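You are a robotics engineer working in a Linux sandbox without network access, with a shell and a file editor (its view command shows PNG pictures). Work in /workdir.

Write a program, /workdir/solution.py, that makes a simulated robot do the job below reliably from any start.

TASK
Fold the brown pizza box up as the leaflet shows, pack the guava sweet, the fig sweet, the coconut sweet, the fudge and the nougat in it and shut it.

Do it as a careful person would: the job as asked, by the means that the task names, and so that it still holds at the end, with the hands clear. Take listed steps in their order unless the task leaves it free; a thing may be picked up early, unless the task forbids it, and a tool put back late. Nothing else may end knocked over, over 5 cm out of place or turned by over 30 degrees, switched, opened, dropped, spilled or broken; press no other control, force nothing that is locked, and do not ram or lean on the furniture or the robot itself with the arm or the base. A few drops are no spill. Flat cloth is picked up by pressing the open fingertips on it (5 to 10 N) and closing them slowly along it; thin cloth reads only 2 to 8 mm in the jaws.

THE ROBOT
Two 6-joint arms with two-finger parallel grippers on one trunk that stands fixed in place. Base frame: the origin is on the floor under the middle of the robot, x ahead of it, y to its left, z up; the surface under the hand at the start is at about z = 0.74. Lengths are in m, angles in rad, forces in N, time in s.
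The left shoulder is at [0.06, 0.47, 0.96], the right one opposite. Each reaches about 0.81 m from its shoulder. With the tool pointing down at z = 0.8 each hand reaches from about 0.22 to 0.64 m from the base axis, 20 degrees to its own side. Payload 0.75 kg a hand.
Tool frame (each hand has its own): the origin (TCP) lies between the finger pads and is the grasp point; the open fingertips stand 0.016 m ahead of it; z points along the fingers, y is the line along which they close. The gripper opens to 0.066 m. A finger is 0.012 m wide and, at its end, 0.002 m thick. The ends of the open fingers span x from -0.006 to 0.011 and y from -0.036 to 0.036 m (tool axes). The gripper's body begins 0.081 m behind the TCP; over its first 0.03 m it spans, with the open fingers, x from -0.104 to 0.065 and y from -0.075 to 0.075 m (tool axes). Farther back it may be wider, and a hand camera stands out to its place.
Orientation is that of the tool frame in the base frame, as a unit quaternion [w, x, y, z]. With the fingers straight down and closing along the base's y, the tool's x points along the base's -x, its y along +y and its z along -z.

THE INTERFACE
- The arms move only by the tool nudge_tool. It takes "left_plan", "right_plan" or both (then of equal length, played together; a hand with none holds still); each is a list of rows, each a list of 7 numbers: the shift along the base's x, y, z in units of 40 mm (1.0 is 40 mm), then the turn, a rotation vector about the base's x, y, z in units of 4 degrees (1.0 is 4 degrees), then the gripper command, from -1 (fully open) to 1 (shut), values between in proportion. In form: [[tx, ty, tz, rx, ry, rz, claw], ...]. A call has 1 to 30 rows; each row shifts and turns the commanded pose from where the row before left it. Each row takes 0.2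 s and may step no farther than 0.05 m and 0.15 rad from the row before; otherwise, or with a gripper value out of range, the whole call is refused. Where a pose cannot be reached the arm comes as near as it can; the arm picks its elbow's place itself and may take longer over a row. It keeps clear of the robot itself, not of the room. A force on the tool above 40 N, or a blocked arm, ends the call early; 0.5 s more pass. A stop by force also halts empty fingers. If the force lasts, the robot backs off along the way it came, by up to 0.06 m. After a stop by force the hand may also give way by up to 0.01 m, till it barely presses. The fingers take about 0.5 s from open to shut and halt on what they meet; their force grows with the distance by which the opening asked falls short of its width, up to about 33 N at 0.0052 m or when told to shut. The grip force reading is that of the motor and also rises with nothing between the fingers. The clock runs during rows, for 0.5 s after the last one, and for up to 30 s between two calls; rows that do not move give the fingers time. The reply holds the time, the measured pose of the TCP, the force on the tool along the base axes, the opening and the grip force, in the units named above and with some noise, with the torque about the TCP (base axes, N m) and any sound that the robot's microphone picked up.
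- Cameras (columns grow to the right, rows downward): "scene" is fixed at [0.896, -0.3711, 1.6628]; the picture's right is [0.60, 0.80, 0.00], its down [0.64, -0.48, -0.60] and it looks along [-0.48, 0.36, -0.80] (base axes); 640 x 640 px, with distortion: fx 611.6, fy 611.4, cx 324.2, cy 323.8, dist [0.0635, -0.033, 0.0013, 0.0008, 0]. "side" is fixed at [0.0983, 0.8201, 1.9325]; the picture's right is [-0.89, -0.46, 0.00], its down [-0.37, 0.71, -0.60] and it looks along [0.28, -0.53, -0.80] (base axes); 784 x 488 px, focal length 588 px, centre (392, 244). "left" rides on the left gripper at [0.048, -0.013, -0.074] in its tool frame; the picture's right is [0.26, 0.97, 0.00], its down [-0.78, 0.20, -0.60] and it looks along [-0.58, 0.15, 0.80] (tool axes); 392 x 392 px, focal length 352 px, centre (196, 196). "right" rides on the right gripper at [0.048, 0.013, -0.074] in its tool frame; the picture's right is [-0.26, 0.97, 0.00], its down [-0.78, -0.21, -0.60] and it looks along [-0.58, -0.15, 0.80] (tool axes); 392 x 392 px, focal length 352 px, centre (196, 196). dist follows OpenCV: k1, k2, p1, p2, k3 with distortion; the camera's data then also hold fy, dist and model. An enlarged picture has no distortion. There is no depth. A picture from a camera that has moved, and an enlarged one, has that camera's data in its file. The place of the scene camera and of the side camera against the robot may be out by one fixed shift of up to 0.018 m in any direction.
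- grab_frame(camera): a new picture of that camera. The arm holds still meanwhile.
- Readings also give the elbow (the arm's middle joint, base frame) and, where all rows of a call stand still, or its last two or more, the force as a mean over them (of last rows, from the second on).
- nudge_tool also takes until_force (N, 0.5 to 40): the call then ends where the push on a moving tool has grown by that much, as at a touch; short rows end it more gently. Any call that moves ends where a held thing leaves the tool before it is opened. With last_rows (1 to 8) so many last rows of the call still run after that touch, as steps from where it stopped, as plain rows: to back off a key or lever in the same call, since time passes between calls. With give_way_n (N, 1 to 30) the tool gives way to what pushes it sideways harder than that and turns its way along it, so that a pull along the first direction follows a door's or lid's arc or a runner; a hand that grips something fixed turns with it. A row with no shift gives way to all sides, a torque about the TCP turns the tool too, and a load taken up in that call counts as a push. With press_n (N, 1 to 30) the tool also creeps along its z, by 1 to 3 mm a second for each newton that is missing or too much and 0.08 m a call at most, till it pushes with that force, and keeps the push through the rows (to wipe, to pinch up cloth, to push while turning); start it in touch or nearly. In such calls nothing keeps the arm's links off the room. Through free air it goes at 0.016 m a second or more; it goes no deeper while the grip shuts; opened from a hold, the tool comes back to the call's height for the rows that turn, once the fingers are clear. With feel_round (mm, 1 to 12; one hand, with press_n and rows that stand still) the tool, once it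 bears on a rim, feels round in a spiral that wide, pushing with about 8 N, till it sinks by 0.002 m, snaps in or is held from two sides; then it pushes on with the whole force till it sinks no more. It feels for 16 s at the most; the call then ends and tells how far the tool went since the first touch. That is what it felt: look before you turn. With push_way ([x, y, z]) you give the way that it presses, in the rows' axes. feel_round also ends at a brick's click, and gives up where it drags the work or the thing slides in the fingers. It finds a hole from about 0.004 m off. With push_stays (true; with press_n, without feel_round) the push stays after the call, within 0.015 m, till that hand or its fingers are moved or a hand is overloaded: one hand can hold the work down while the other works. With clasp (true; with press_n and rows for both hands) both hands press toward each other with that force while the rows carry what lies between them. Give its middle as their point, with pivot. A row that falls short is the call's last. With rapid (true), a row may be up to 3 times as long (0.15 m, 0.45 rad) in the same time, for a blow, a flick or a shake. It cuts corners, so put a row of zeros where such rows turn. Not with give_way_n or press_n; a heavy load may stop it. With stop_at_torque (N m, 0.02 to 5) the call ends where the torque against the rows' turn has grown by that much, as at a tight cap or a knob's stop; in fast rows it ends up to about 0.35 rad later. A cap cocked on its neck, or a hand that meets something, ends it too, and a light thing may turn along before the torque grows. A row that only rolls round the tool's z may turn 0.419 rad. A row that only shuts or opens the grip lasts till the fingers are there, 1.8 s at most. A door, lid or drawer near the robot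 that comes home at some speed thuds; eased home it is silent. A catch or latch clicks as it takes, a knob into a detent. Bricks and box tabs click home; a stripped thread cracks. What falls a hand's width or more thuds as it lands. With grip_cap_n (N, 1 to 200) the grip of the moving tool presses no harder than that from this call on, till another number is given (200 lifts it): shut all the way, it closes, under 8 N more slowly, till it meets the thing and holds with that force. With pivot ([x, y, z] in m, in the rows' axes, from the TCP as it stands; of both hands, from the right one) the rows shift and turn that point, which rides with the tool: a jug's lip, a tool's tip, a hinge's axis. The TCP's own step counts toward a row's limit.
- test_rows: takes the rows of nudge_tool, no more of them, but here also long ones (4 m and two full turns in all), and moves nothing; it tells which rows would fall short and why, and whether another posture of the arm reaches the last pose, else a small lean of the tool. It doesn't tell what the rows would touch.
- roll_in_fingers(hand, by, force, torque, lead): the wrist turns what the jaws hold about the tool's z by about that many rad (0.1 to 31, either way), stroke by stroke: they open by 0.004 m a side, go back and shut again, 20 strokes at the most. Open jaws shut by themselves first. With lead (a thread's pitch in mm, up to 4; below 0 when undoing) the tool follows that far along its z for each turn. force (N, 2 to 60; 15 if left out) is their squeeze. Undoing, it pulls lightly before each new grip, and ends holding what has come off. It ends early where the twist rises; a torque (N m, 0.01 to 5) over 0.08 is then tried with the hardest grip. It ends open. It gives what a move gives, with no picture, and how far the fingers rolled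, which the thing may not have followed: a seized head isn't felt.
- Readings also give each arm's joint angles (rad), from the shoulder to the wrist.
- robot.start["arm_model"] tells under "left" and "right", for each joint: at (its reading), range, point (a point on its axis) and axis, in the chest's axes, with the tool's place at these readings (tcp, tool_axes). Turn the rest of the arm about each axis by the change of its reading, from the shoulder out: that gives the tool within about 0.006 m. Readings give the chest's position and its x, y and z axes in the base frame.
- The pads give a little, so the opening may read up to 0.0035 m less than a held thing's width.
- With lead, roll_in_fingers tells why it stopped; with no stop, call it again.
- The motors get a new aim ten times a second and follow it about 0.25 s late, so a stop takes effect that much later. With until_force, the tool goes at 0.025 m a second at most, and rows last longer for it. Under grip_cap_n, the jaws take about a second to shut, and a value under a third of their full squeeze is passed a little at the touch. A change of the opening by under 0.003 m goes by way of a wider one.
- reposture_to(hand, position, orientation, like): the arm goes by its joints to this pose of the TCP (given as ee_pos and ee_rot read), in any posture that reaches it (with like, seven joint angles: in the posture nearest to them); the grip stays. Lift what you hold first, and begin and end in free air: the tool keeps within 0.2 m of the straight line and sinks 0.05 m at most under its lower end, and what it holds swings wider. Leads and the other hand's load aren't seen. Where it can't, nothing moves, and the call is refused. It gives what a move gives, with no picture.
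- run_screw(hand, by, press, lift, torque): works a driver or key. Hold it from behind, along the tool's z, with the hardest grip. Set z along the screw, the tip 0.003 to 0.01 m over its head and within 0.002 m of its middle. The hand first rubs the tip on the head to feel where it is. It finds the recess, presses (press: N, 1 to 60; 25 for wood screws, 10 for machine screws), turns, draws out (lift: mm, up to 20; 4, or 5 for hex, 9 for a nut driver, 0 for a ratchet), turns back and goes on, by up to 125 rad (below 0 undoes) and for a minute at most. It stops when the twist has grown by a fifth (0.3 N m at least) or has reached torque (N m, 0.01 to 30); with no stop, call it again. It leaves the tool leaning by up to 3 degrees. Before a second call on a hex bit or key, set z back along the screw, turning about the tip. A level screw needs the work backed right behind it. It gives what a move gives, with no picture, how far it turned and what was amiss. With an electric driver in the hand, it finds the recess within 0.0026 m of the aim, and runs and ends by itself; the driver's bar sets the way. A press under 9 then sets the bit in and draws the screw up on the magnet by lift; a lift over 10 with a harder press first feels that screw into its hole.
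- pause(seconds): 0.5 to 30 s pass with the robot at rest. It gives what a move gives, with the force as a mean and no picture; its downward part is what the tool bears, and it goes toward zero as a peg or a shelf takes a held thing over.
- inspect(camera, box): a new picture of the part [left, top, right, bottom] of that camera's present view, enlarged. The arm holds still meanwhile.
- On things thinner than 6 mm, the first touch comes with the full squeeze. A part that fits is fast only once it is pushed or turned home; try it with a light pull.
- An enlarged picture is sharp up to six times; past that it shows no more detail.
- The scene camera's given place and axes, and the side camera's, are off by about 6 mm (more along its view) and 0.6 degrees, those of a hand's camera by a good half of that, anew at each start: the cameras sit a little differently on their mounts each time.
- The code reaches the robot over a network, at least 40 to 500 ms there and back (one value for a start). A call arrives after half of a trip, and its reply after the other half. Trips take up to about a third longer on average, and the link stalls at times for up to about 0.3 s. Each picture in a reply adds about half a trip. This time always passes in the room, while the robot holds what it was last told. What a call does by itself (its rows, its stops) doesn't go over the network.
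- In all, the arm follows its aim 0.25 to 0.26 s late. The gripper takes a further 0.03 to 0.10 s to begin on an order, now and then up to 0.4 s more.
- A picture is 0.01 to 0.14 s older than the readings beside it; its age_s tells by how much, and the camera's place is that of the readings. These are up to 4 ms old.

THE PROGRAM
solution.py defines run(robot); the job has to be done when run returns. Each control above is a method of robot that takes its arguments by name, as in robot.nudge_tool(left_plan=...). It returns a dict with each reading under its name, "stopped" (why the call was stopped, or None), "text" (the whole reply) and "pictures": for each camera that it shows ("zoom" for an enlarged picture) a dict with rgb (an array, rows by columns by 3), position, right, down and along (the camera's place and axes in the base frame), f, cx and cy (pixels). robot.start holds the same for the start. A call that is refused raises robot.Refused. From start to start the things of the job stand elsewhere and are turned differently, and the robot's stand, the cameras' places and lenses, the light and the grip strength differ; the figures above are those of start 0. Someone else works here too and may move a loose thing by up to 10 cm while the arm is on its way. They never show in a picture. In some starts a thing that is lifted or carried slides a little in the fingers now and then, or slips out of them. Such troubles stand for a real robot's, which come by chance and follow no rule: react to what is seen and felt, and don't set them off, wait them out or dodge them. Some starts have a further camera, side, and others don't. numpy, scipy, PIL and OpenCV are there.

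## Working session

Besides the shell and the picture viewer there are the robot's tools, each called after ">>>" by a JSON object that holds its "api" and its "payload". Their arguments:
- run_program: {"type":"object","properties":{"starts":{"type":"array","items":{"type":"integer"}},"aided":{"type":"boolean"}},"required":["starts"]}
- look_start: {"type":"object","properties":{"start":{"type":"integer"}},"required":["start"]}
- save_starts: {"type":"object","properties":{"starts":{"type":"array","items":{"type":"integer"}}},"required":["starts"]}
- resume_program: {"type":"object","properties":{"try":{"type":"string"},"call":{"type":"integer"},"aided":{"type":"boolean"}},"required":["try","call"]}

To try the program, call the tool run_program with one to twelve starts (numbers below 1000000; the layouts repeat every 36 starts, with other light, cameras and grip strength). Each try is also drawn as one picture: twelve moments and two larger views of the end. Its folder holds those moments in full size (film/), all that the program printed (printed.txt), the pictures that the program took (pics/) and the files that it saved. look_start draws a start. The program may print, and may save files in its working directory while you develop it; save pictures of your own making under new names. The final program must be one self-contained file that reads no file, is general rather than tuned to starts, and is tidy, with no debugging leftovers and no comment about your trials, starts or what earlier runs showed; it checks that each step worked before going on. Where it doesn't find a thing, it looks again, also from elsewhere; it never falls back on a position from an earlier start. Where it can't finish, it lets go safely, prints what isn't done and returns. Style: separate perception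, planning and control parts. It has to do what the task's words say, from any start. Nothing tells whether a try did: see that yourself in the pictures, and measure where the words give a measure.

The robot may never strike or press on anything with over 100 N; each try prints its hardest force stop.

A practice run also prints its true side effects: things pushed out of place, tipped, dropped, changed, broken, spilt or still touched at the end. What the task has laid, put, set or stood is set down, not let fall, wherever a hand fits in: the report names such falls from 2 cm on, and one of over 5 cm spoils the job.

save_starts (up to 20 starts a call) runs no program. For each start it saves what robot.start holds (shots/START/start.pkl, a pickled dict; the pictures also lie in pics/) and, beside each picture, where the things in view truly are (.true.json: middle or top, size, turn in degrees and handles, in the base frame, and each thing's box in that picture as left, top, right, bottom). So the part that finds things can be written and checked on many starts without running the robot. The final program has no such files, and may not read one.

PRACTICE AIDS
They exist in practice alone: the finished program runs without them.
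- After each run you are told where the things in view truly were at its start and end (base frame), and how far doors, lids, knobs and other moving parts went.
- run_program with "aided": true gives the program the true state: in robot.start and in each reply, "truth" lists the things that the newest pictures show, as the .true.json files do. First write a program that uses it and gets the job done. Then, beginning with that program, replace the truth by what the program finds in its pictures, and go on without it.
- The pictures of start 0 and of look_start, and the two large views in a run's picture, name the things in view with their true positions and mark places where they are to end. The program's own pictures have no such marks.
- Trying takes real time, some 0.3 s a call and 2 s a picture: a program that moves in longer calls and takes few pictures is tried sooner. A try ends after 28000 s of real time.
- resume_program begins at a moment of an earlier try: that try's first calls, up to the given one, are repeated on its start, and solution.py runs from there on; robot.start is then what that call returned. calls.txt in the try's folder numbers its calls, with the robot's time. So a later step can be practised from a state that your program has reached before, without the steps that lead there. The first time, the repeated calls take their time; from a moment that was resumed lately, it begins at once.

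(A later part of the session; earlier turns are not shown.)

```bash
    def scan(self):
        poses = zip(*(scan_poses(hand) for hand in self.arms))
        return [view for pair in poses for view in self.views_from(dict(zip(self.arms, pair)), 0.2)]

    def survey(self):
        """Finds the blank, calibrates the arms on it, and then finds the sweets and the free table."""
        fixed = [Picture(data) for name, data in self.robot.start['pictures'].items() if name not in self.arms]
        for target, heading in (((0.38, 0), 90), ((0.44, 0), 60), ((0.33, 0), 75)):
            views = self.views_from({hand: looking_at(hand, np.r_[target, TABLE], 0.24, heading) for hand in self.arms}, 0.2)
            box = calibrate(views, find_box(views + fixed, Box(0.4, 0, TABLE, 0), np.arange(0, 360, 4) * DEG), (50, 35, 24))
            for pair in zip(*(survey_poses(box, hand) for hand in self.arms)):
                views += self.views_from(dict(zip(self.arms, pair)), 0)
            self.box = calibrate(views, box, (60, 45, 30, 20, 13, 8, 5, 3, 3))
            for arm in self.arms.values():
                arm.goal = arm.pose()
            if share(views, self.box) > 0.6:
                break
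            fixed = [Picture(self.robot.grab_frame(camera='scene')['pictures']['scene'])]
        else:
            raise Unfinished('the flat box was not found')
        scanned = self.scan()
        for name in SWEETS:
            sweet = find_sweet(scanned + views[:2], name, self.box) or find_sweet(views + fixed, name, self.box)
            self.sweets.update({name: sweet} if sweet else {})
        self.room = Room(Ground(scanned + views + fixed, self.box, self.sweets.values()))

    def overview(self, watch=170, choices=()):
        """Both hands look at the box from above its ends, and from higher up if it is not where it should be."""
        views = []
        for height, lean in ((150, 5), (230, 0), (200, -8)):
            front, rear = hands_for(self.box)
            poses = {front: watching(self.box, front, 0, -60, height, lean), rear: watching(self.box, rear, 0, watch, height, lean)}
            views += self.views_from(poses, 0.12)
            box = measure(views, self.box, choices)
            if share(views, box) < 0.55:
                box = max(box, measure(views, self.box, choices, wide=True), key=lambda each: support(views, each))
            if share(views, box) > 0.42:
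                break
        self.box = box

    def look(self, arm, choices=()):
        """A hand looks at the part of the box that it is about to touch, or has just touched."""
        views = [self.hands.view(arm)]
        box = measure(views, self.box, choices)
        found, expected = agreement(views, box)
        if found < 0.3 * expected - 5:
            raise Setback('the box is not where it was')
        self.box = box

    def approach(self, arm, pose, height=0.07):
        self.hands.go({arm: pose}, height, grip_cap_n=FULL_GRIP)
        self.hands.settle(arm)
        self.look(arm)

    def expect(self, degrees):
        self.box = self.box.changed({name: angle * DEG for name, angle in degrees.items()})

    # placing the box

    def make_ready(self, steps):
        """Drags the box to where the hands can do the next step, with the sweets out of its way."""
        for _ in range(4):
            goal = self.room.place_for(steps, self.box)
            blocking = [name for name, sweet in self.sweets.items()
                        if not Pack.holds(self.box, sweet) and in_the_way(sweet, self.box, goal or self.box)]
            if blocking:
                for name in blocking:
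                    self.park(name)
                self.overview(steps[0].watch)
            if goal is None:
                return
            self.drag(goal)
            self.overview(steps[0].watch)

    def drag(self, goal, push=7):
        """Both hands press on the card and slide it over the table."""
        spots = {self.arms[hand]: spot for hand, spot in self.room.drag_spots(self.box, goal).items()}
        count = 2 + int(np.linalg.norm(goal.point(0, 0, 0) - self.box.point(0, 0, 0)) / 0.01 + abs(goal['yaw'] - self.box['yaw']) / 0.05)
        paths = {arm: [holding(each, arm.name, *spot, 0.05, push) for each in on_the_way(self.box, goal, count)]
                 for arm, spot in spots.items()}
        self.hands.go({arm: path[0].raised(0.007) for arm, path in paths.items()}, wait=0)
        self.hands.play({arm: through(arm.goal, [path[0].raised(0.003), path[0]], 0.02) for arm, path in paths.items()})
        self.hands.play({arm: [pose.but(push=pose.push + unit(pose.tip - before.tip + 1e-9) * 0.6 * push)
                               for before, pose in zip(path, path[1:])] for arm, path in paths.items()}, wait=0)
        self.box = goal
        for _ in range(2):
            lags = {arm: (path[-1].tip - arm.pose().tip) * [1, 1, 0] for arm, path in paths.items()}
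            if max(np.linalg.norm(lag) for lag in lags.values()) > 0.003:
                self.hands.play({arm: through(arm.goal, [arm.goal.but(tip=arm.goal.tip + lag)], 0.005)
                                 for arm, lag in lags.items()}, wait=0)

    def hold(self, step):
        """The other hand presses the card on the table."""
        arm, pose = self.arms[step.holder], holding(self.box, step.holder, *step.hold)
        self.hands.play({arm: arm.way_to(pose.raised(0.007), 0.085) + through(pose.raised(0.007), [pose.raised(0.002), pose])})

    # folding

    def pinch(self, arm, flap, tilt, roll):
        self.approach(arm, Pinch(self.box, flap, arm.name, tilt).open(7))
        pinch = Pinch(self.box, flap, arm.name, tilt)
        self.hands.move(arm, pinch.open(3), pinch.open(-0.5, 14), wait=0)
        self.hands.play({arm: [pinch.open(-0.5, 14, 0)]}, grip_cap_n=10, wait=0)
        least = max(arm.opening - 0.005, (flap.width + 1) * MM)
        if arm.opening > least:
            self.hands.play({arm: pinch.levelling(arm.opening)}, wait=0)
        gap = arm.opening
        for part in ((0, 9, 1.5), (9, roll, 2.5)):
            if arm.opening > least:
                self.hands.play({arm: pinch.rolling(gap, *part)}, wait=0)
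        last, gap = arm.goal, min(OPEN, arm.opening + 0.005)
        self.hands.play({arm: [last.but(push=last.push / 2), last.raised(0.003).but(gap=gap), last.raised(0.02).but(gap=gap)]}, wait=0)
        self.hands.move(arm, pinch.open(45), grip_cap_n=FULL_GRIP)

    def lift_edge(self, arm, flap, roll):
        """Pinches a flap until its edge stays high enough above the table for a finger to get at it."""
        for index, tilt in enumerate((-3.3, -3.7, -2.9, -3.5, -3.1, -4.0, None)):
            if flap.edge(self.box)[1] > (9 if index < 3 else 7):
                return
            if tilt is None:
                raise Setback('the edge stays down')
            try:
                self.pinch(arm, flap, tilt, roll)
            except Slip:
                self.hands.regain(0.04)
            self.look(arm, [angles_of(flap.last, -2, 50)])

    def fold_flap(self, step):
        arm = self.arms[step.hand]
        self.lift_edge(arm, step.lift, 27)
        now = min(self.box[step.name] / DEG, 88)

        def start():
            pose = step.path(self.box, [now], now)[0]
            return pose.raised(0.001).but(tip=pose.tip + self.box.way(*step.flap.out, 0) * 0.006 + UP * 0.001)

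        self.hands.go({arm: start().raised(0.05)}, 0.07, wait=0)
        self.hold(step)
        self.hands.move(arm, start())
        self.hands.settle(arm)
        self.look(arm)
        path, rest = step.path(self.box, between(now, step.goal, 7), now), set_after(step.goal)
        path.append(path[-1].but(push=path[-1].push + unit(path[-1].push) * step.extra))
        self.hands.play({arm: [start(), path[0]] + path}, wait=step.dwell)
        back = step.path(self.box, between(step.goal, max(now, rest - 10), 20), rest)
        self.expect({step.name: 90})
        self.hands.play({arm: back + through(back[-1], [back[-1].raised(0.04)])}, wait=0)

    def tuck_ear(self, step):
        arm, now = self.arms[step.hand], self.box[step.name] / DEG
        angles = between(min(now - 18, 60), step.goal, 10)
        self.hold(step)
        self.approach(arm, ear_path(self.box, step.name, arm.name, angles[:1], now)[0])
        self.hands.play({arm: ear_path(self.box, step.name, arm.name, angles, now)}, wait=5)
        back = ear_path(self.box, step.name, arm.name, between(step.goal, 68, 20), set_after(step.goal))
        self.expect({step.name: 88})
        self.hands.play({arm: back + through(back[-1], [back[-1].raised(0.05)])}, wait=0)

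    def true_wall(self, step):
        arm, step.least = self.arms[step.hand], step.least - 2
        self.approach(arm, nudge_pose(self.box, step.name, arm.name, self.box[step.name] / DEG - 10))
        self.hands.move(arm, nudge_pose(self.box, step.name, arm.name, 94, 1.5), step=0.004)
        away = nudge_pose(self.box, step.name, arm.name, 72)
        self.expect({step.name: 88})
        self.hands.move(arm, away, away.raised(0.04), step=0.012, wait=0)

    def roll_front(self, step):
        arm, hands = self.arms[step.hand], self.hands
        if self.box['front wall'] < 8 * DEG:
            self.lift_edge(arm, step.lift, 35)
        hands.go({arm: watching(self.box, arm.name, 0, -160, 90, 22)}, 0.11, wait=0)
        self.hold(step)
        self.look(arm)
        path = raise_front_path(self.box, arm.name)
        hands.go({arm: path[0]}, 0.11)
        hands.settle(arm)
        hands.heard = ''
        hands.persist(arm, path[1:])
        hands.persist(arm, roll_in_path(self.box, arm.name, path[-1]))

        def pinched(z, push):
            return astride(self.box, arm.name, -98.3, z, 10, 0, push).but(gap=0.0)

        hands.persist(arm, [astride(self.box, arm.name, -98.5, 6, gap, 0, 3) for gap in (27, 20, 13)] + [pinched(6, 2)] * 2)
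        for squeeze in (9, 12, 14, 14):
            if 'click' in hands.heard or arm.opening > 0.014:
                break
            hands.persist(arm, through(arm.goal, [pinched(18, -8)], 0.004), grip_cap_n=4)
            down = [pinched(18, 0), pinched(16, 2 * squeeze), pinched(8, 2 * squeeze)]
            hands.persist(arm, down[:1] * 2 + through(down[0], down[1:], 0.003), grip_cap_n=squeeze)
        hands.persist(arm, [astride(self.box, arm.name, -105, 9, 24, 0)] * 3, grip_cap_n=FULL_GRIP)
        if 'click' in hands.heard:
            self.expect(dict.fromkeys(FRONT, 90))
            self.press_front_down(step)

    def press_front_down(self, step):
        arm, holder = self.arms[step.hand], self.arms[step.holder]
        on_top = Pose.at(self.box.point(0, -91.5, 52), leaning(self.box, arm.name, (0, 0), (1, 0)), 0.06, push=16)
        self.hands.go({holder: watching(self.box, holder.name, 0, step.watch)}, wait=0)
        self.approach(arm, on_top.raised(0.012), 0.075)
        on_top = on_top.but(tip=self.box.point(0, -91.5, 52))
        self.hands.move(arm, on_top.raised(0.003), on_top, step=0.006)

    def shut_lid(self, step):
        pass

    # the sweets

    def others(self, name):
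        return [sweet for sweet in self.sweets.values() if sweet.name != name]

    def search(self, name):
        """Looks for a sweet all over the table and in the box."""
        views = self.scan()
        for _ in range(2):
            sweet = find_sweet(views, name, self.box)
            if sweet:
                self.sweets[name] = sweet
                return
            views += self.views_from({hand: watching(self.box, hand, 0, y, 200, 0) for hand, y in zip(hands_for(self.box), (-40, 80))}, 0.2)
        sweet = find_sweet([Picture(self.robot.grab_frame(camera='scene')['pictures']['scene'])], name, self.box)
        if not sweet:
            raise Setback(f'the {name} is not in sight')
        self.sweets[name] = sweet

    def sight(self, name):
        """Brings a hand over a sweet and finds it exactly; gives the grip for it."""
        for _ in range(5):
            if name not in self.sweets:
                self.search(name)
            known = self.sweets[name]
            grip = self.room.grip_for(known, self.box, self.others(name))
            arm = self.arms[grip.hand]
            goals = {other: standby(other.name) for other in self.arms.values() if other is not arm}
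            self.hands.go({**goals, arm: arm.nearest(grip.lookout(known), REACH)}, 0.1, grip_cap_n=FULL_GRIP)
            self.hands.settle(arm)
            views = [self.hands.view(arm)]
            sweet = find_sweet(views, name, self.box, known.foot)
            if not sweet:
                views += self.views_from({arm.name: arm.goal.raised(0.13)}, 0)
                sweet = find_sweet(views, name, self.box, known.foot)
            if not sweet:
                del self.sweets[name]
                continue
            self.sweets[name] = sweet
            if len(views) == 1 and np.linalg.norm(sweet.foot - known.foot) < 0.02 and abs(np.sin(sweet.yaw - known.yaw)) < 0.3:
                return grip
        raise Setback(f'the {name} was not found')

    def take(self, name, grip):
        arm, sweet = self.arms[grip.hand], self.sweets[name]
        pose = grip.pose(sweet)
        over = pose.backed(0.02).raised(0.012)
        self.hands.play({arm: arm.travel(arm.goal, over, 0.025)})
        self.hands.settle(arm)
        self.hands.move(arm, pose, step=0.01)
        if arm.pose().tip[2] - pose.tip[2] > 0.009:
            raise Setback('a finger stands on the sweet')
        self.hands.play({arm: [pose.but(gap=0.0)]}, grip_cap_n=SOFT_GRIP, wait=0)
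        if abs(arm.opening - sweet.size[grip.across]) > 0.006:
            self.hands.play({arm: [pose] * 2}, wait=0)
            raise Setback('the jaws have missed the sweet')

    def put(self, grip, placed):
        """Carries the held sweet to a place and sets it down there."""
        arm, width = self.arms[grip.hand], placed.size[grip.across]
        pose = Grip(grip.hand, grip.across, grip.tilt, False).pose(placed).but(gap=0.0)
        for _ in range(3):
            try:
                self.hands.go({arm: pose.raised(0.035)}, 0.075)
                self.hands.settle(arm)
                self.hands.move(arm, pose, step=0.008)
                break
            except Slip:
                raise
            except Setback:
                self.hands.regain(0.02, keep=arm)
        if arm.opening < width - 0.012:
            raise Slip('the sweet is gone')
        free = arm.goal.but(gap=min(arm.opening + 0.008, OPEN))
        self.hands.play({arm: [free] * 3 + through(free, [free.raised(0.015), free.raised(0.06)], 0.015)}, wait=0)
        self.sweets[placed.name] = placed

    def carry(self, name, grip, placed):
        """Takes a sweet to a place and tells whether it is then seen to lie there."""
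        self.take(name, grip)
        try:
            self.put(grip, placed)
        except Slip:
            self.sweets[name] = placed.moved([*self.arms[grip.hand].pose().tip[:2], TABLE], placed.yaw)
            raise
        lookout = Grip(grip.hand, grip.across, grip.tilt, False).lookout(placed).raised(0.02)
        sweet = find_sweet(self.views_from({grip.hand: lookout}, 0), name, self.box, placed.foot)
        if sweet and np.linalg.norm(sweet.foot - placed.foot) < 0.04:
            self.sweets[name] = sweet

    def park(self, name):
        def work():
            grip = self.sight(name)
            self.carry(name, grip, self.room.parking(self.sweets[name], grip, self.box, self.others(name)))

        for _ in range(4):
            if self.attempt(work):
                return

    def pack_one(self, name, step):
        """Packs a sweet, or first sets it down near its hand if it cannot be taken straight from above."""
        grip, others = self.sight(name), self.others(name)
        sweet = self.sweets[name]
        if grip.tilt or grip.across == 0:
            return self.carry(name, grip, self.room.parking(sweet, grip, self.box, others))
        places = [sweet.moved(self.box.point(x, y, 3), self.box['yaw']) for x, y in step.places(self.box, grip.hand)]
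        free = [place for place in places if all(np.linalg.norm(other.foot - place.foot) > 0.04 for other in others)]
        self.carry(name, grip, (free or places)[0])
        if Pack.holds(self.box, self.sweets[name]):
            self.left_to_do.remove('pack the ' + name)

    def pack(self, steps):
        self.attempt(lambda: self.make_ready(steps))
        for name in SWEETS:
            for _ in range(7):
                if 'pack the ' + name in self.left_to_do:
                    self.attempt(lambda: self.pack_one(name, steps[0]))
        self.overview(steps[1].watch)

    def clear_hands(self):
        self.attempt(lambda: self.hands.go({arm: standby(hand) for hand, arm in self.arms.items()}, 0.15, grip_cap_n=FULL_GRIP))
E
cat > src/g_main.py <<'E'


def run(robot):
    job = Job(robot)
    try:
        job.run()
    except (Unfinished, Setback, robot.Refused) as reason:
        print('Stopped:', reason)
    job.clear_hands()
    for part in job.left_to_do:
        print('Not done:', part)
E
cat > exp/watch.py <<'E'


def ang(name): return SPY.truth.get(name,{'now':0})['now']
def angs(*names): return '/'.join('%.0f'%ang(n) for n in names)
def short(n): return ''.join(w[0] for w in n.split()).upper() if ' ' in n else n
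OFFSET=np.zeros(2)
def box_line(j):
    T=SPY.truth.get('box'); b=j.box
    if T is None or FAKE: return 'at %.0f,%.0f,%.0f'%(b['x']*1000,b['y']*1000,b['yaw']/DEG)
    e=(np.array([b['x'],b['y']])-T['centre'][:2]-OFFSET)*1000
    return 'at %.0f,%.0f,%.0f err %.0f,%.0f,%.0f'%(b['x']*1000,b['y']*1000,b['yaw']/DEG,*e,(b['yaw']/DEG-T['yaw']+180)%360-180)
def hinges(j,names): return ' '.join('%s %.0f(%.0f)'%(short(n),j.box[n]/DEG,ang(n)) for n in names)
def wrap(cls,name,after):
    f=getattr(cls,name)
    def g(s,*a,**k):
        r=f(s,*a,**k); after(s,r,*a,**k); return r
    setattr(cls,name,g)
def stamp(): return '#%d t%.0f'%(SPY.n,SPY.r['time'])
def keep(j,tag,n):
    for sh in [x for x in SPY.shots if set(x['pics'])&{'left','right'}][-n:]: sh.update(box=j.box.values,prior=j.box.values,tag=tag,cal={k:a.calibration.values for k,a in j.arms.items()})
_view=Hands.view
def view(s,arm):
    v=_view(s,arm); global LAST; LAST=(LAST+[v])[-2:]
    if JOB.box is not None: keep(JOB,'view',1)
    return v
LAST=[]; Hands.view=view
def after_overview(j,r,watch=170,choices=()):
    keep(j,'overview',2); log(' ov',stamp(),box_line(j),'sh%.2f'%share(LAST,j.box),hinges(j,dict.fromkeys(n for w in choices for n in w[0])))
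def after_look(j,r,arm,choices=()):
    keep(j,'look',1)
    if choices: log('  look',hinges(j,dict.fromkeys(n for w in choices for n in w[0])))
def sweet_line(s):
    T=SPY.truth.get(s.name); t='%s %.0f,%.0f,%.0f h%.0f'%(s.name[:3],*s.foot[:2]*1000,s.yaw/DEG%180,s.size[2]*1000)
    return t+(' err %.0f,%.0f,%.0f'%(*(s.foot[:2]-T['centre'][:2]-OFFSET)*1000,(s.yaw/DEG-T['yaw']+90)%180-90) if T and not FAKE else '')
def after_survey(j,r):
    global OFFSET
    log('SURVEY',stamp(),box_line(j))
    if 'box' in SPY.truth: OFFSET=np.array([j.box['x'],j.box['y']])-SPY.truth['box']['centre'][:2]
    log('  ',' | '.join(map(sweet_line,j.sweets.values()))); SPY.mark('survey',j)
wrap(Job,'overview',after_overview); wrap(Job,'look',after_look); wrap(Job,'survey',after_survey)
wrap(Job,'perform',lambda j,r,steps: (SPY.mark(type(steps[0]).__name__[:4]+' '+steps[0].name,j)))
wrap(Job,'pack',lambda j,r,steps: SPY.mark('packed',j))
wrap(Job,'drag',lambda j,r,goal,**k: log(' drag to',box_line(j)))
wrap(Job,'sight',lambda j,g,name: log(' sight',stamp(),sweet_line(j.sweets[name]),g.hand[0],g.across,g.tilt,'flip'*g.flip))
wrap(Job,'carry',lambda j,r,name,g,p: log(' put',sweet_line(j.sweets[name]),'unseen' if j.sweets[name] is p else 'off %.0f'%(np.linalg.norm(j.sweets[name].foot-p.foot)*1000)))
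wrap(Job,'search',lambda j,r,name: log(' searched',sweet_line(j.sweets[name])))
wrap(Job,'roll_front',lambda j,r,s: log(' rolled',angs(*FRONT)))
def attempt(s,work):
    try: work(); return True
    except Setback as e:
        import traceback; log(' SETBACK',stamp(),str(e)[:60],[f.name for f in traceback.extract_tb(e.__traceback__)][2:-2])
        if FAKE and not isinstance(e,Slip): SPY.bad=getattr(SPY,'__dict__').get('bad',0)+1
        s.hands.regain(0.04); return False
Job.attempt=attempt
def guarded(f):
    def main(robot):
        try: f(robot)
        except Exception as e:
            import traceback; log('CRASH',repr(e)[:200],[(f.name,f.lineno) for f in traceback.extract_tb(e.__traceback__)][-5:])
            if FAKE: raise
    return main
def resume(robot,run,n):
    global JOB,OFFSET
    JOB=j=robot.resume(run,n); j.arms=j.hands.arms; T=robot.truth.get('box')
    if T: OFFSET=np.array([j.box['x'],j.box['y']])-T['centre'][:2]
    return j
E
echo 'S="src/a_base.py src/b_box.py src/c_vision.py src/d_plan.py src/d_steps.py src/e_control.py src/f_job.py"; D="$S exp/dev.py exp/watch.py"' > S.sh
sed -i "s/'d_plan','e_control'/'d_plan','d_steps','e_control','f_job'/" vis.py
python3 - <<'E'
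s=open('/workdir/exp/dev.py').read()
s=s.replace("    if isinstance(o,Spy): return ('SPY',)\n","    if isinstance(o,Spy): return ('SPY',)\n    if isinstance(o,np.ndarray) and o.size>50000: return o\n")
s=s.replace("""if key not in SEEN or any(w in l for w in('sound','click','thud','hear','short','ended')): log('TEXT #%d'%s.n,l[:400])""","""if any(w in l for w in('sound','click','thud','hear','fell','reach')) or (key not in SEEN and not any(w in l for w in('taken','times; it','stopped in','stops so'))): log('  TEXT #%d'%s.n,l[:200])""")
s=s.replace("log('STOPPED #%d'%s.n,r['stopped'])","log('  STOP #%d'%s.n,r['stopped'][11:85])")
open('/workdir/exp/dev.py','w').write(s)
E
```

```text
(no output)
```

```bash
cd /workdir; ls; ls src exp runs 2>/dev/null; cat S.sh mk.sh lg.sh; wc -l src/*.py exp/watch.py fake.py
```

```text
S.sh
an1.pkl
an1.py
an2.py
an3.py
an4.py
an5.pkl
an5.py
an6.py
cal30.pkl
cal_005_start21.pkl
cal_005_start30.pkl
devutil.py
exp
fake.py
flatfit.py
kin.py
layouts.pkl
lg.sh
lib.py
mk.sh
pics
runs
shots
solution.py
src
start0
t1.py
t2.py
t3.py
t4.py
t5.py
t6.py
t7.py
tile.py
v
vis.py
exp:
ctl0.py
ctl1.py
dev.py
e1.py
e10.py
e11.py
e12.py
e13.py
e14.py
e15.py
e16.py
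e17.py
e18.py
e19.py
e2.py
e20.py
e3.py
e4.py
e5.py
e6.py
e7.py
e8.py
e9.py
job.py
ops.py
watch.py

runs:
003_start30
004_start30
005_start21
005_start30
006_start30
007_start21
007_start30
008_start30
009_start30
010_start30
011_start30
012_start30
013_start30
014_start30
015_start30
016_start30
017_start0
017_start17
017_start21
017_start24
017_start27
017_start30
017_start4
017_start9
018_start27
018_start4
019_start27
019_start30
019_start4
020_start0
020_start17
020_start21
020_start27
020_start30
020_start4
021_start27
021_start30
021_start4
022_start27
022_start30
022_start4
023_start27
023_start30
024_start27
024_start30
024_start4
025_start30
026_start0
026_start24
026_start30
027_start30
028_start30
029_start30
030_start30
031_start30

src:
a_base.py
b_box.py
c_vision.py
d_plan.py
d_steps.py
e_control.py
f_job.py
g_main.py
S="src/a_base.py src/b_box.py src/c_vision.py src/d_plan.py src/d_steps.py src/e_control.py src/f_job.py"; D="$S exp/dev.py exp/watch.py"
#!/bin/bash
cat "$@" > /workdir/solution.py; python3 -c "import ast;ast.parse(open('/workdir/solution.py').read())"; date
#!/bin/bash
d=$(ls -d /workdir/runs/${1}* | tail -1)
sed -e "s/'//g; s/left /L/g; s/right /R/g; s/front /f/g; s/back /b/g; s/  */ /g" $d/log.txt | cut -c1-${2:-200}
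   105 src/a_base.py
   137 src/b_box.py
   444 src/c_vision.py
   313 src/d_plan.py
   285 src/d_steps.py
   203 src/e_control.py
   382 src/f_job.py
    11 src/g_main.py
    66 exp/watch.py
    80 fake.py
  2026 total
```

```bash
cd /workdir; cat src/a_*.py src/b_box.py
```

```text
import re

import numpy as np
import cv2
from scipy import ndimage, optimize
from scipy.spatial.transform import Rotation

MM = 0.001
DEG = np.pi / 180
UP = np.array([0.0, 0.0, 1.0])


def unit(v):
    v = np.asarray(v, float)
    return v / np.linalg.norm(v)


def turn(w):
    """Rotation matrix of a rotation vector."""
    return cv2.Rodrigues(np.asarray(w, float).reshape(3))[0]


def turn_of(R):
    """Rotation vector of a rotation matrix."""
    return Rotation.from_matrix(R).as_rotvec()


def cross(a, b):
    return np.array([a[1] * b[2] - a[2] * b[1], a[2] * b[0] - a[0] * b[2], a[0] * b[1] - a[1] * b[0]])


def tool_frame(z, y):
    """Tool axes with the fingers along z, closing as nearly along y as they can."""
    z = unit(z)
    y = unit(np.asarray(y, float) - z * (z @ np.asarray(y, float)))
    return np.stack([cross(y, z), y, z], 1)


def from_quat(q):
    return Rotation.from_quat([q[1], q[2], q[3], q[0]]).as_matrix()


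def to_quat(R):
    x, y, z, w = Rotation.from_matrix(R).as_quat()
    return [float(w), float(x), float(y), float(z)]


JOINTS = [0, 1, 3, 4, 5, 6]


class Kinematics:
    """The six moving joints of one arm."""

    def __init__(self, model, chest):
        self.at = np.array(model['at'], float)[JOINTS]
        self.limits = np.array(model['range'], float)[JOINTS]
        self.points = np.array(model['point'], float)[JOINTS] + chest
        axes = np.array(model['axis'], float)[JOINTS]
        self.axes = axes / np.linalg.norm(axes, axis=1)[:, None]
        self.tcp = np.array(model['tcp'], float) + chest
        self.tool = Rotation.from_matrix(np.array(model['tool_axes'], float).T).as_matrix()

    def chain(self, q):
        """TCP, tool axes, and a point and the direction of each joint axis."""
        R, t = np.eye(3), np.zeros(3)
        points, axes = np.empty((6, 3)), np.empty((6, 3))
        for i in range(6):
            points[i], axes[i] = R @ self.points[i] + t, R @ self.axes[i]
            R = R @ turn(self.axes[i] * (q[i] - self.at[i]))
            t = points[i] - R @ self.points[i]
        return R @ self.tcp + t, R @ self.tool, points, axes

    def pose(self, q):
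        return self.chain(q)[:2]

    def solve(self, p, R, q):
        """Joint angles near q for a pose, and by how much they miss it."""
        q = np.array(q, float)
        for _ in range(40):
            p0, R0, points, axes = self.chain(q)
            error = np.r_[p - p0, 0.2 * turn_of(R @ R0.T)]
            if error @ error < 1e-11:
                break
            J = np.r_[np.cross(axes, p0 - points).T, 0.2 * axes.T]
            step = np.linalg.solve(J.T @ J + 2e-6 * np.eye(6), J.T @ error)
            q += step * min(1.0, 0.4 / np.abs(step).max())
            q = np.clip(q, self.limits[:, 0], self.limits[:, 1])
        return q, float(np.linalg.norm(error))

    def reach(self, p, R):
        """The joint angles for a pose with the elbow up and the wrist not flipped, and by how much they miss it."""
        wrist = p - R[:, 2] * 0.2 - self.points[0]
        q = self.at * [0, 1, 1, 0, 1, 0] + [np.arctan2(wrist[1], wrist[0]) * self.axes[0, 2], 0, 0, 0, 0, 0]
        _, level, _, axes = self.chain(q)
        across = R[:, 1] - axes[5] * (R[:, 1] @ axes[5])
        q[5] = np.arctan2(cross(level[:, 1], across) @ axes[5], level[:, 1] @ across)
        return self.solve(p, R, q)

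    def weight_torques(self, q):
        """Torques of the arm's own weight about its joints, roughly."""
        p, R, points, axes = self.chain(q)
        masses = ((1, 0.8, (points[1] + points[2]) / 2), (2, 1.0, (points[2] + points[4]) / 2),
                  (5, 1.0, 0.45 * points[4] + 0.55 * p))
        return np.array([sum(-9.8 * m * cross(c - points[j], UP) @ axes[j] for last, m, c in masses if last >= j)
                         for j in range(6)])


# ---------------------------------------------------------------- the box

CARD = 3 * MM
SIDES = {'left': -1, 'right': 1}


def mirrored(half):
    return half + [(-x, y) for x, y in reversed(half)]


def cut_blank():
    """The panels of the flat blank in mm: parent, a point of the crease, the way out from it, outline.

    The origin is the middle of the floor, y points to the lid."""
    panels = {
        'floor': (None, (0, 0), (0, 0), mirrored([(91.5, -96.5), (91.5, 96.5)])),
        'front wall': ('floor', (0, -96.5), (0, -1), mirrored([(91.5, -96.5), (93, -98), (93, -144.5)])),
        'wall top': ('front wall', (0, -144.5), (0, -1), mirrored([(89.5, -144.5), (89.1, -151.5)])),
        'inner wall': ('wall top', (0, -151.5), (0, -1), mirrored(
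            [(89.1, -151.5), (86.5, -196.5), (69, -196.5), (67, -199.5), (34, -199.5), (32, -196.5)])),
        'back wall': ('floor', (0, 96.5), (0, 1), mirrored([(91.5, 96.5), (91.5, 144.5)])),
        'lid': ('back wall', (0, 144.5), (0, 1), mirrored([(87.5, 144.5), (87.5, 327.5)])),
        'lid flap': ('lid', (0, 327.5), (0, 1), mirrored([(81, 327.5), (70, 367)])),
    }
    for name, s in SIDES.items():
        def on_side(outline):
            return [(s * x, y) for x, y in outline]
        wall = name + ' side'
        panels[wall] = ('floor', (s * 91.5, 0), (s, 0), on_side([(91.5, -93), (139.5, -93), (139.5, 93), (91.5, 93)]))
        panels[name + ' front ear'] = (wall, (s * 116, -93), (0, -1), on_side(
            [(94.6, -93), (94.6, -152.3), (127.7, -152.3), (137.8, -132), (137.8, -93)]))
        panels[name + ' back ear'] = (wall, (s * 116, 93), (0, 1), on_side(
            [(94.6, 93), (94.6, 147.5), (127.5, 147.5), (137.7, 128.5), (137.7, 93)]))
        panels[name + ' lid wing'] = ('lid', (s * 87.5, 240), (s, 0), on_side(
            [(87.5, 149.2), (96, 150.7), (103.8, 156.3), (111.7, 165.3), (119.5, 177.3), (127.2, 193.5), (127.2, 303.8),
             (87.5, 320)]))
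    return panels


PANELS = cut_blank()
NAMES = list(PANELS)
SLOTS = [[(s * 32.3, -91.6), (s * 68.5, -91.6), (s * 68.5, -87.4), (s * 32.3, -87.4)] for s in (-1, 1)]


class Sheet:
    """Which panel lies where on the flat blank, and points along its cut edges."""

    CORNER, CELL = np.array([-0.16, -0.22]), 0.4 * MM

    def __init__(self):
        self.map = np.full((1520, 800), 255, np.uint8)
        shapes = [(i, PANELS[name][3], i) for i, name in enumerate(NAMES)] + [(0, slot, 255) for slot in SLOTS]
        for _, outline, label in shapes:
            cells = (np.array(outline) * MM - self.CORNER) / self.CELL
            cv2.fillPoly(self.map, [np.round(cells * 16).astype(np.int32)], label, shift=4)
        rows = []
        for i, outline, _ in shapes:
            corners = np.array(outline) * MM
            for a, b in zip(corners, np.roll(corners, -1, 0)):
                count = int(np.linalg.norm(b - a) / 0.004)
                along = unit(b - a)
                for point in a + np.outer((np.arange(count) + 0.5) / max(count, 1), b - a):
                    for out in (np.array([along[1], -along[0]]), np.array([-along[1], along[0]])):
                        if self.panel_at(point - out * MM) == i and self.panel_at(point + out * MM) == 255:
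                            rows.append([i, *point, 0, *out, 0])
        rows = np.array(rows)
        self.owner, self.points, self.outward = rows[:, 0].astype(int), rows[:, 1:4], rows[:, 4:7]

    def panel_at(self, xy):
        cell = np.clip(np.nan_to_num((xy - self.CORNER) / self.CELL + 0.5), 0, (799, 1519)).astype(int)
        return self.map[cell[..., 1], cell[..., 0]]


SHEET = Sheet()


class Box:
    """Where the box lies and how far each crease is bent."""

    def __init__(self, x, y, z, yaw):
        self.values = dict(x=x, y=y, z=z, yaw=yaw, **dict.fromkeys(NAMES[1:], 0.0))

    def __getitem__(self, name):
        return self.values[name]

    def changed(self, values):
        other = Box(0, 0, 0, 0)
        other.values = {**self.values, **values}
        return other

    def way(self, x, y, z):
        """A direction in the box's axes as one in the base frame."""
        return turn(UP * self['yaw']) @ np.array([x, y, z], float)

    def point(self, x, y, z):
        """A place in the box's axes (mm, z above the table) as one in the base frame."""
        return np.array([self['x'], self['y'], self['z']]) + self.way(x, y, z) * MM

    def local(self, p):
        return (p - self.point(0, 0, 0)) @ turn(UP * self['yaw']) / MM

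    def frames(self):
        """For each panel the turn and shift that take its place on the flat blank to the base frame."""
        frames = {'floor': (turn(UP * self['yaw']), self.point(0, 0, 0) + UP * CARD / 2)}
        for name in NAMES[1:]:
            parent, crease, out, _ = PANELS[name]
            R, t = frames[parent]
            bend = turn(np.array([out[1], -out[0], 0]) * self[name])
            crease = np.array([*crease, 0]) * MM
            frames[name] = (R @ bend, t + R @ (crease - bend @ crease))
        return np.array([f[0] for f in frames.values()]), np.array([f[1] for f in frames.values()])

    def place(self, owner, points):
        R, t = self.frames()
        return np.einsum('nij,nj->ni', R[owner], points) + t[owner]

    def sheets(self):
        """The corners of each panel in the base frame."""
        return [np.pad(np.array(PANELS[name][3]) * MM, ((0, 0), (0, 1))) @ R.T + t for name, R, t in zip(NAMES, *self.frames())]

    def distances(self, points):
        """How far these points lie from the card, for those that face a panel."""
        R, t = self.frames()
        local = (points - t[:, None]) @ R
        facing = SHEET.panel_at(local[..., :2]) == np.arange(len(NAMES))[:, None]
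        return np.where(facing, np.abs(local[..., 2]) - CARD / 2, np.inf).min(0)

    def hits(self, eye, targets):
        """For each panel and target: where the ray from the eye meets the panel (1 is at the target), or inf."""
        R, t = self.frames()
        start = np.einsum('pij,pi->pj', R, eye - t)
        ways = (targets - eye) @ R
        reach = -start[:, 2:] / np.where(np.abs(ways[..., 2]) < 1e-9, 1e-9, ways[..., 2])
        met = SHEET.panel_at(start[:, None, :2] + reach[..., None] * ways[..., :2]) == np.arange(len(NAMES))[:, None]
        return np.where(met & (reach > 0), reach, np.inf)
```

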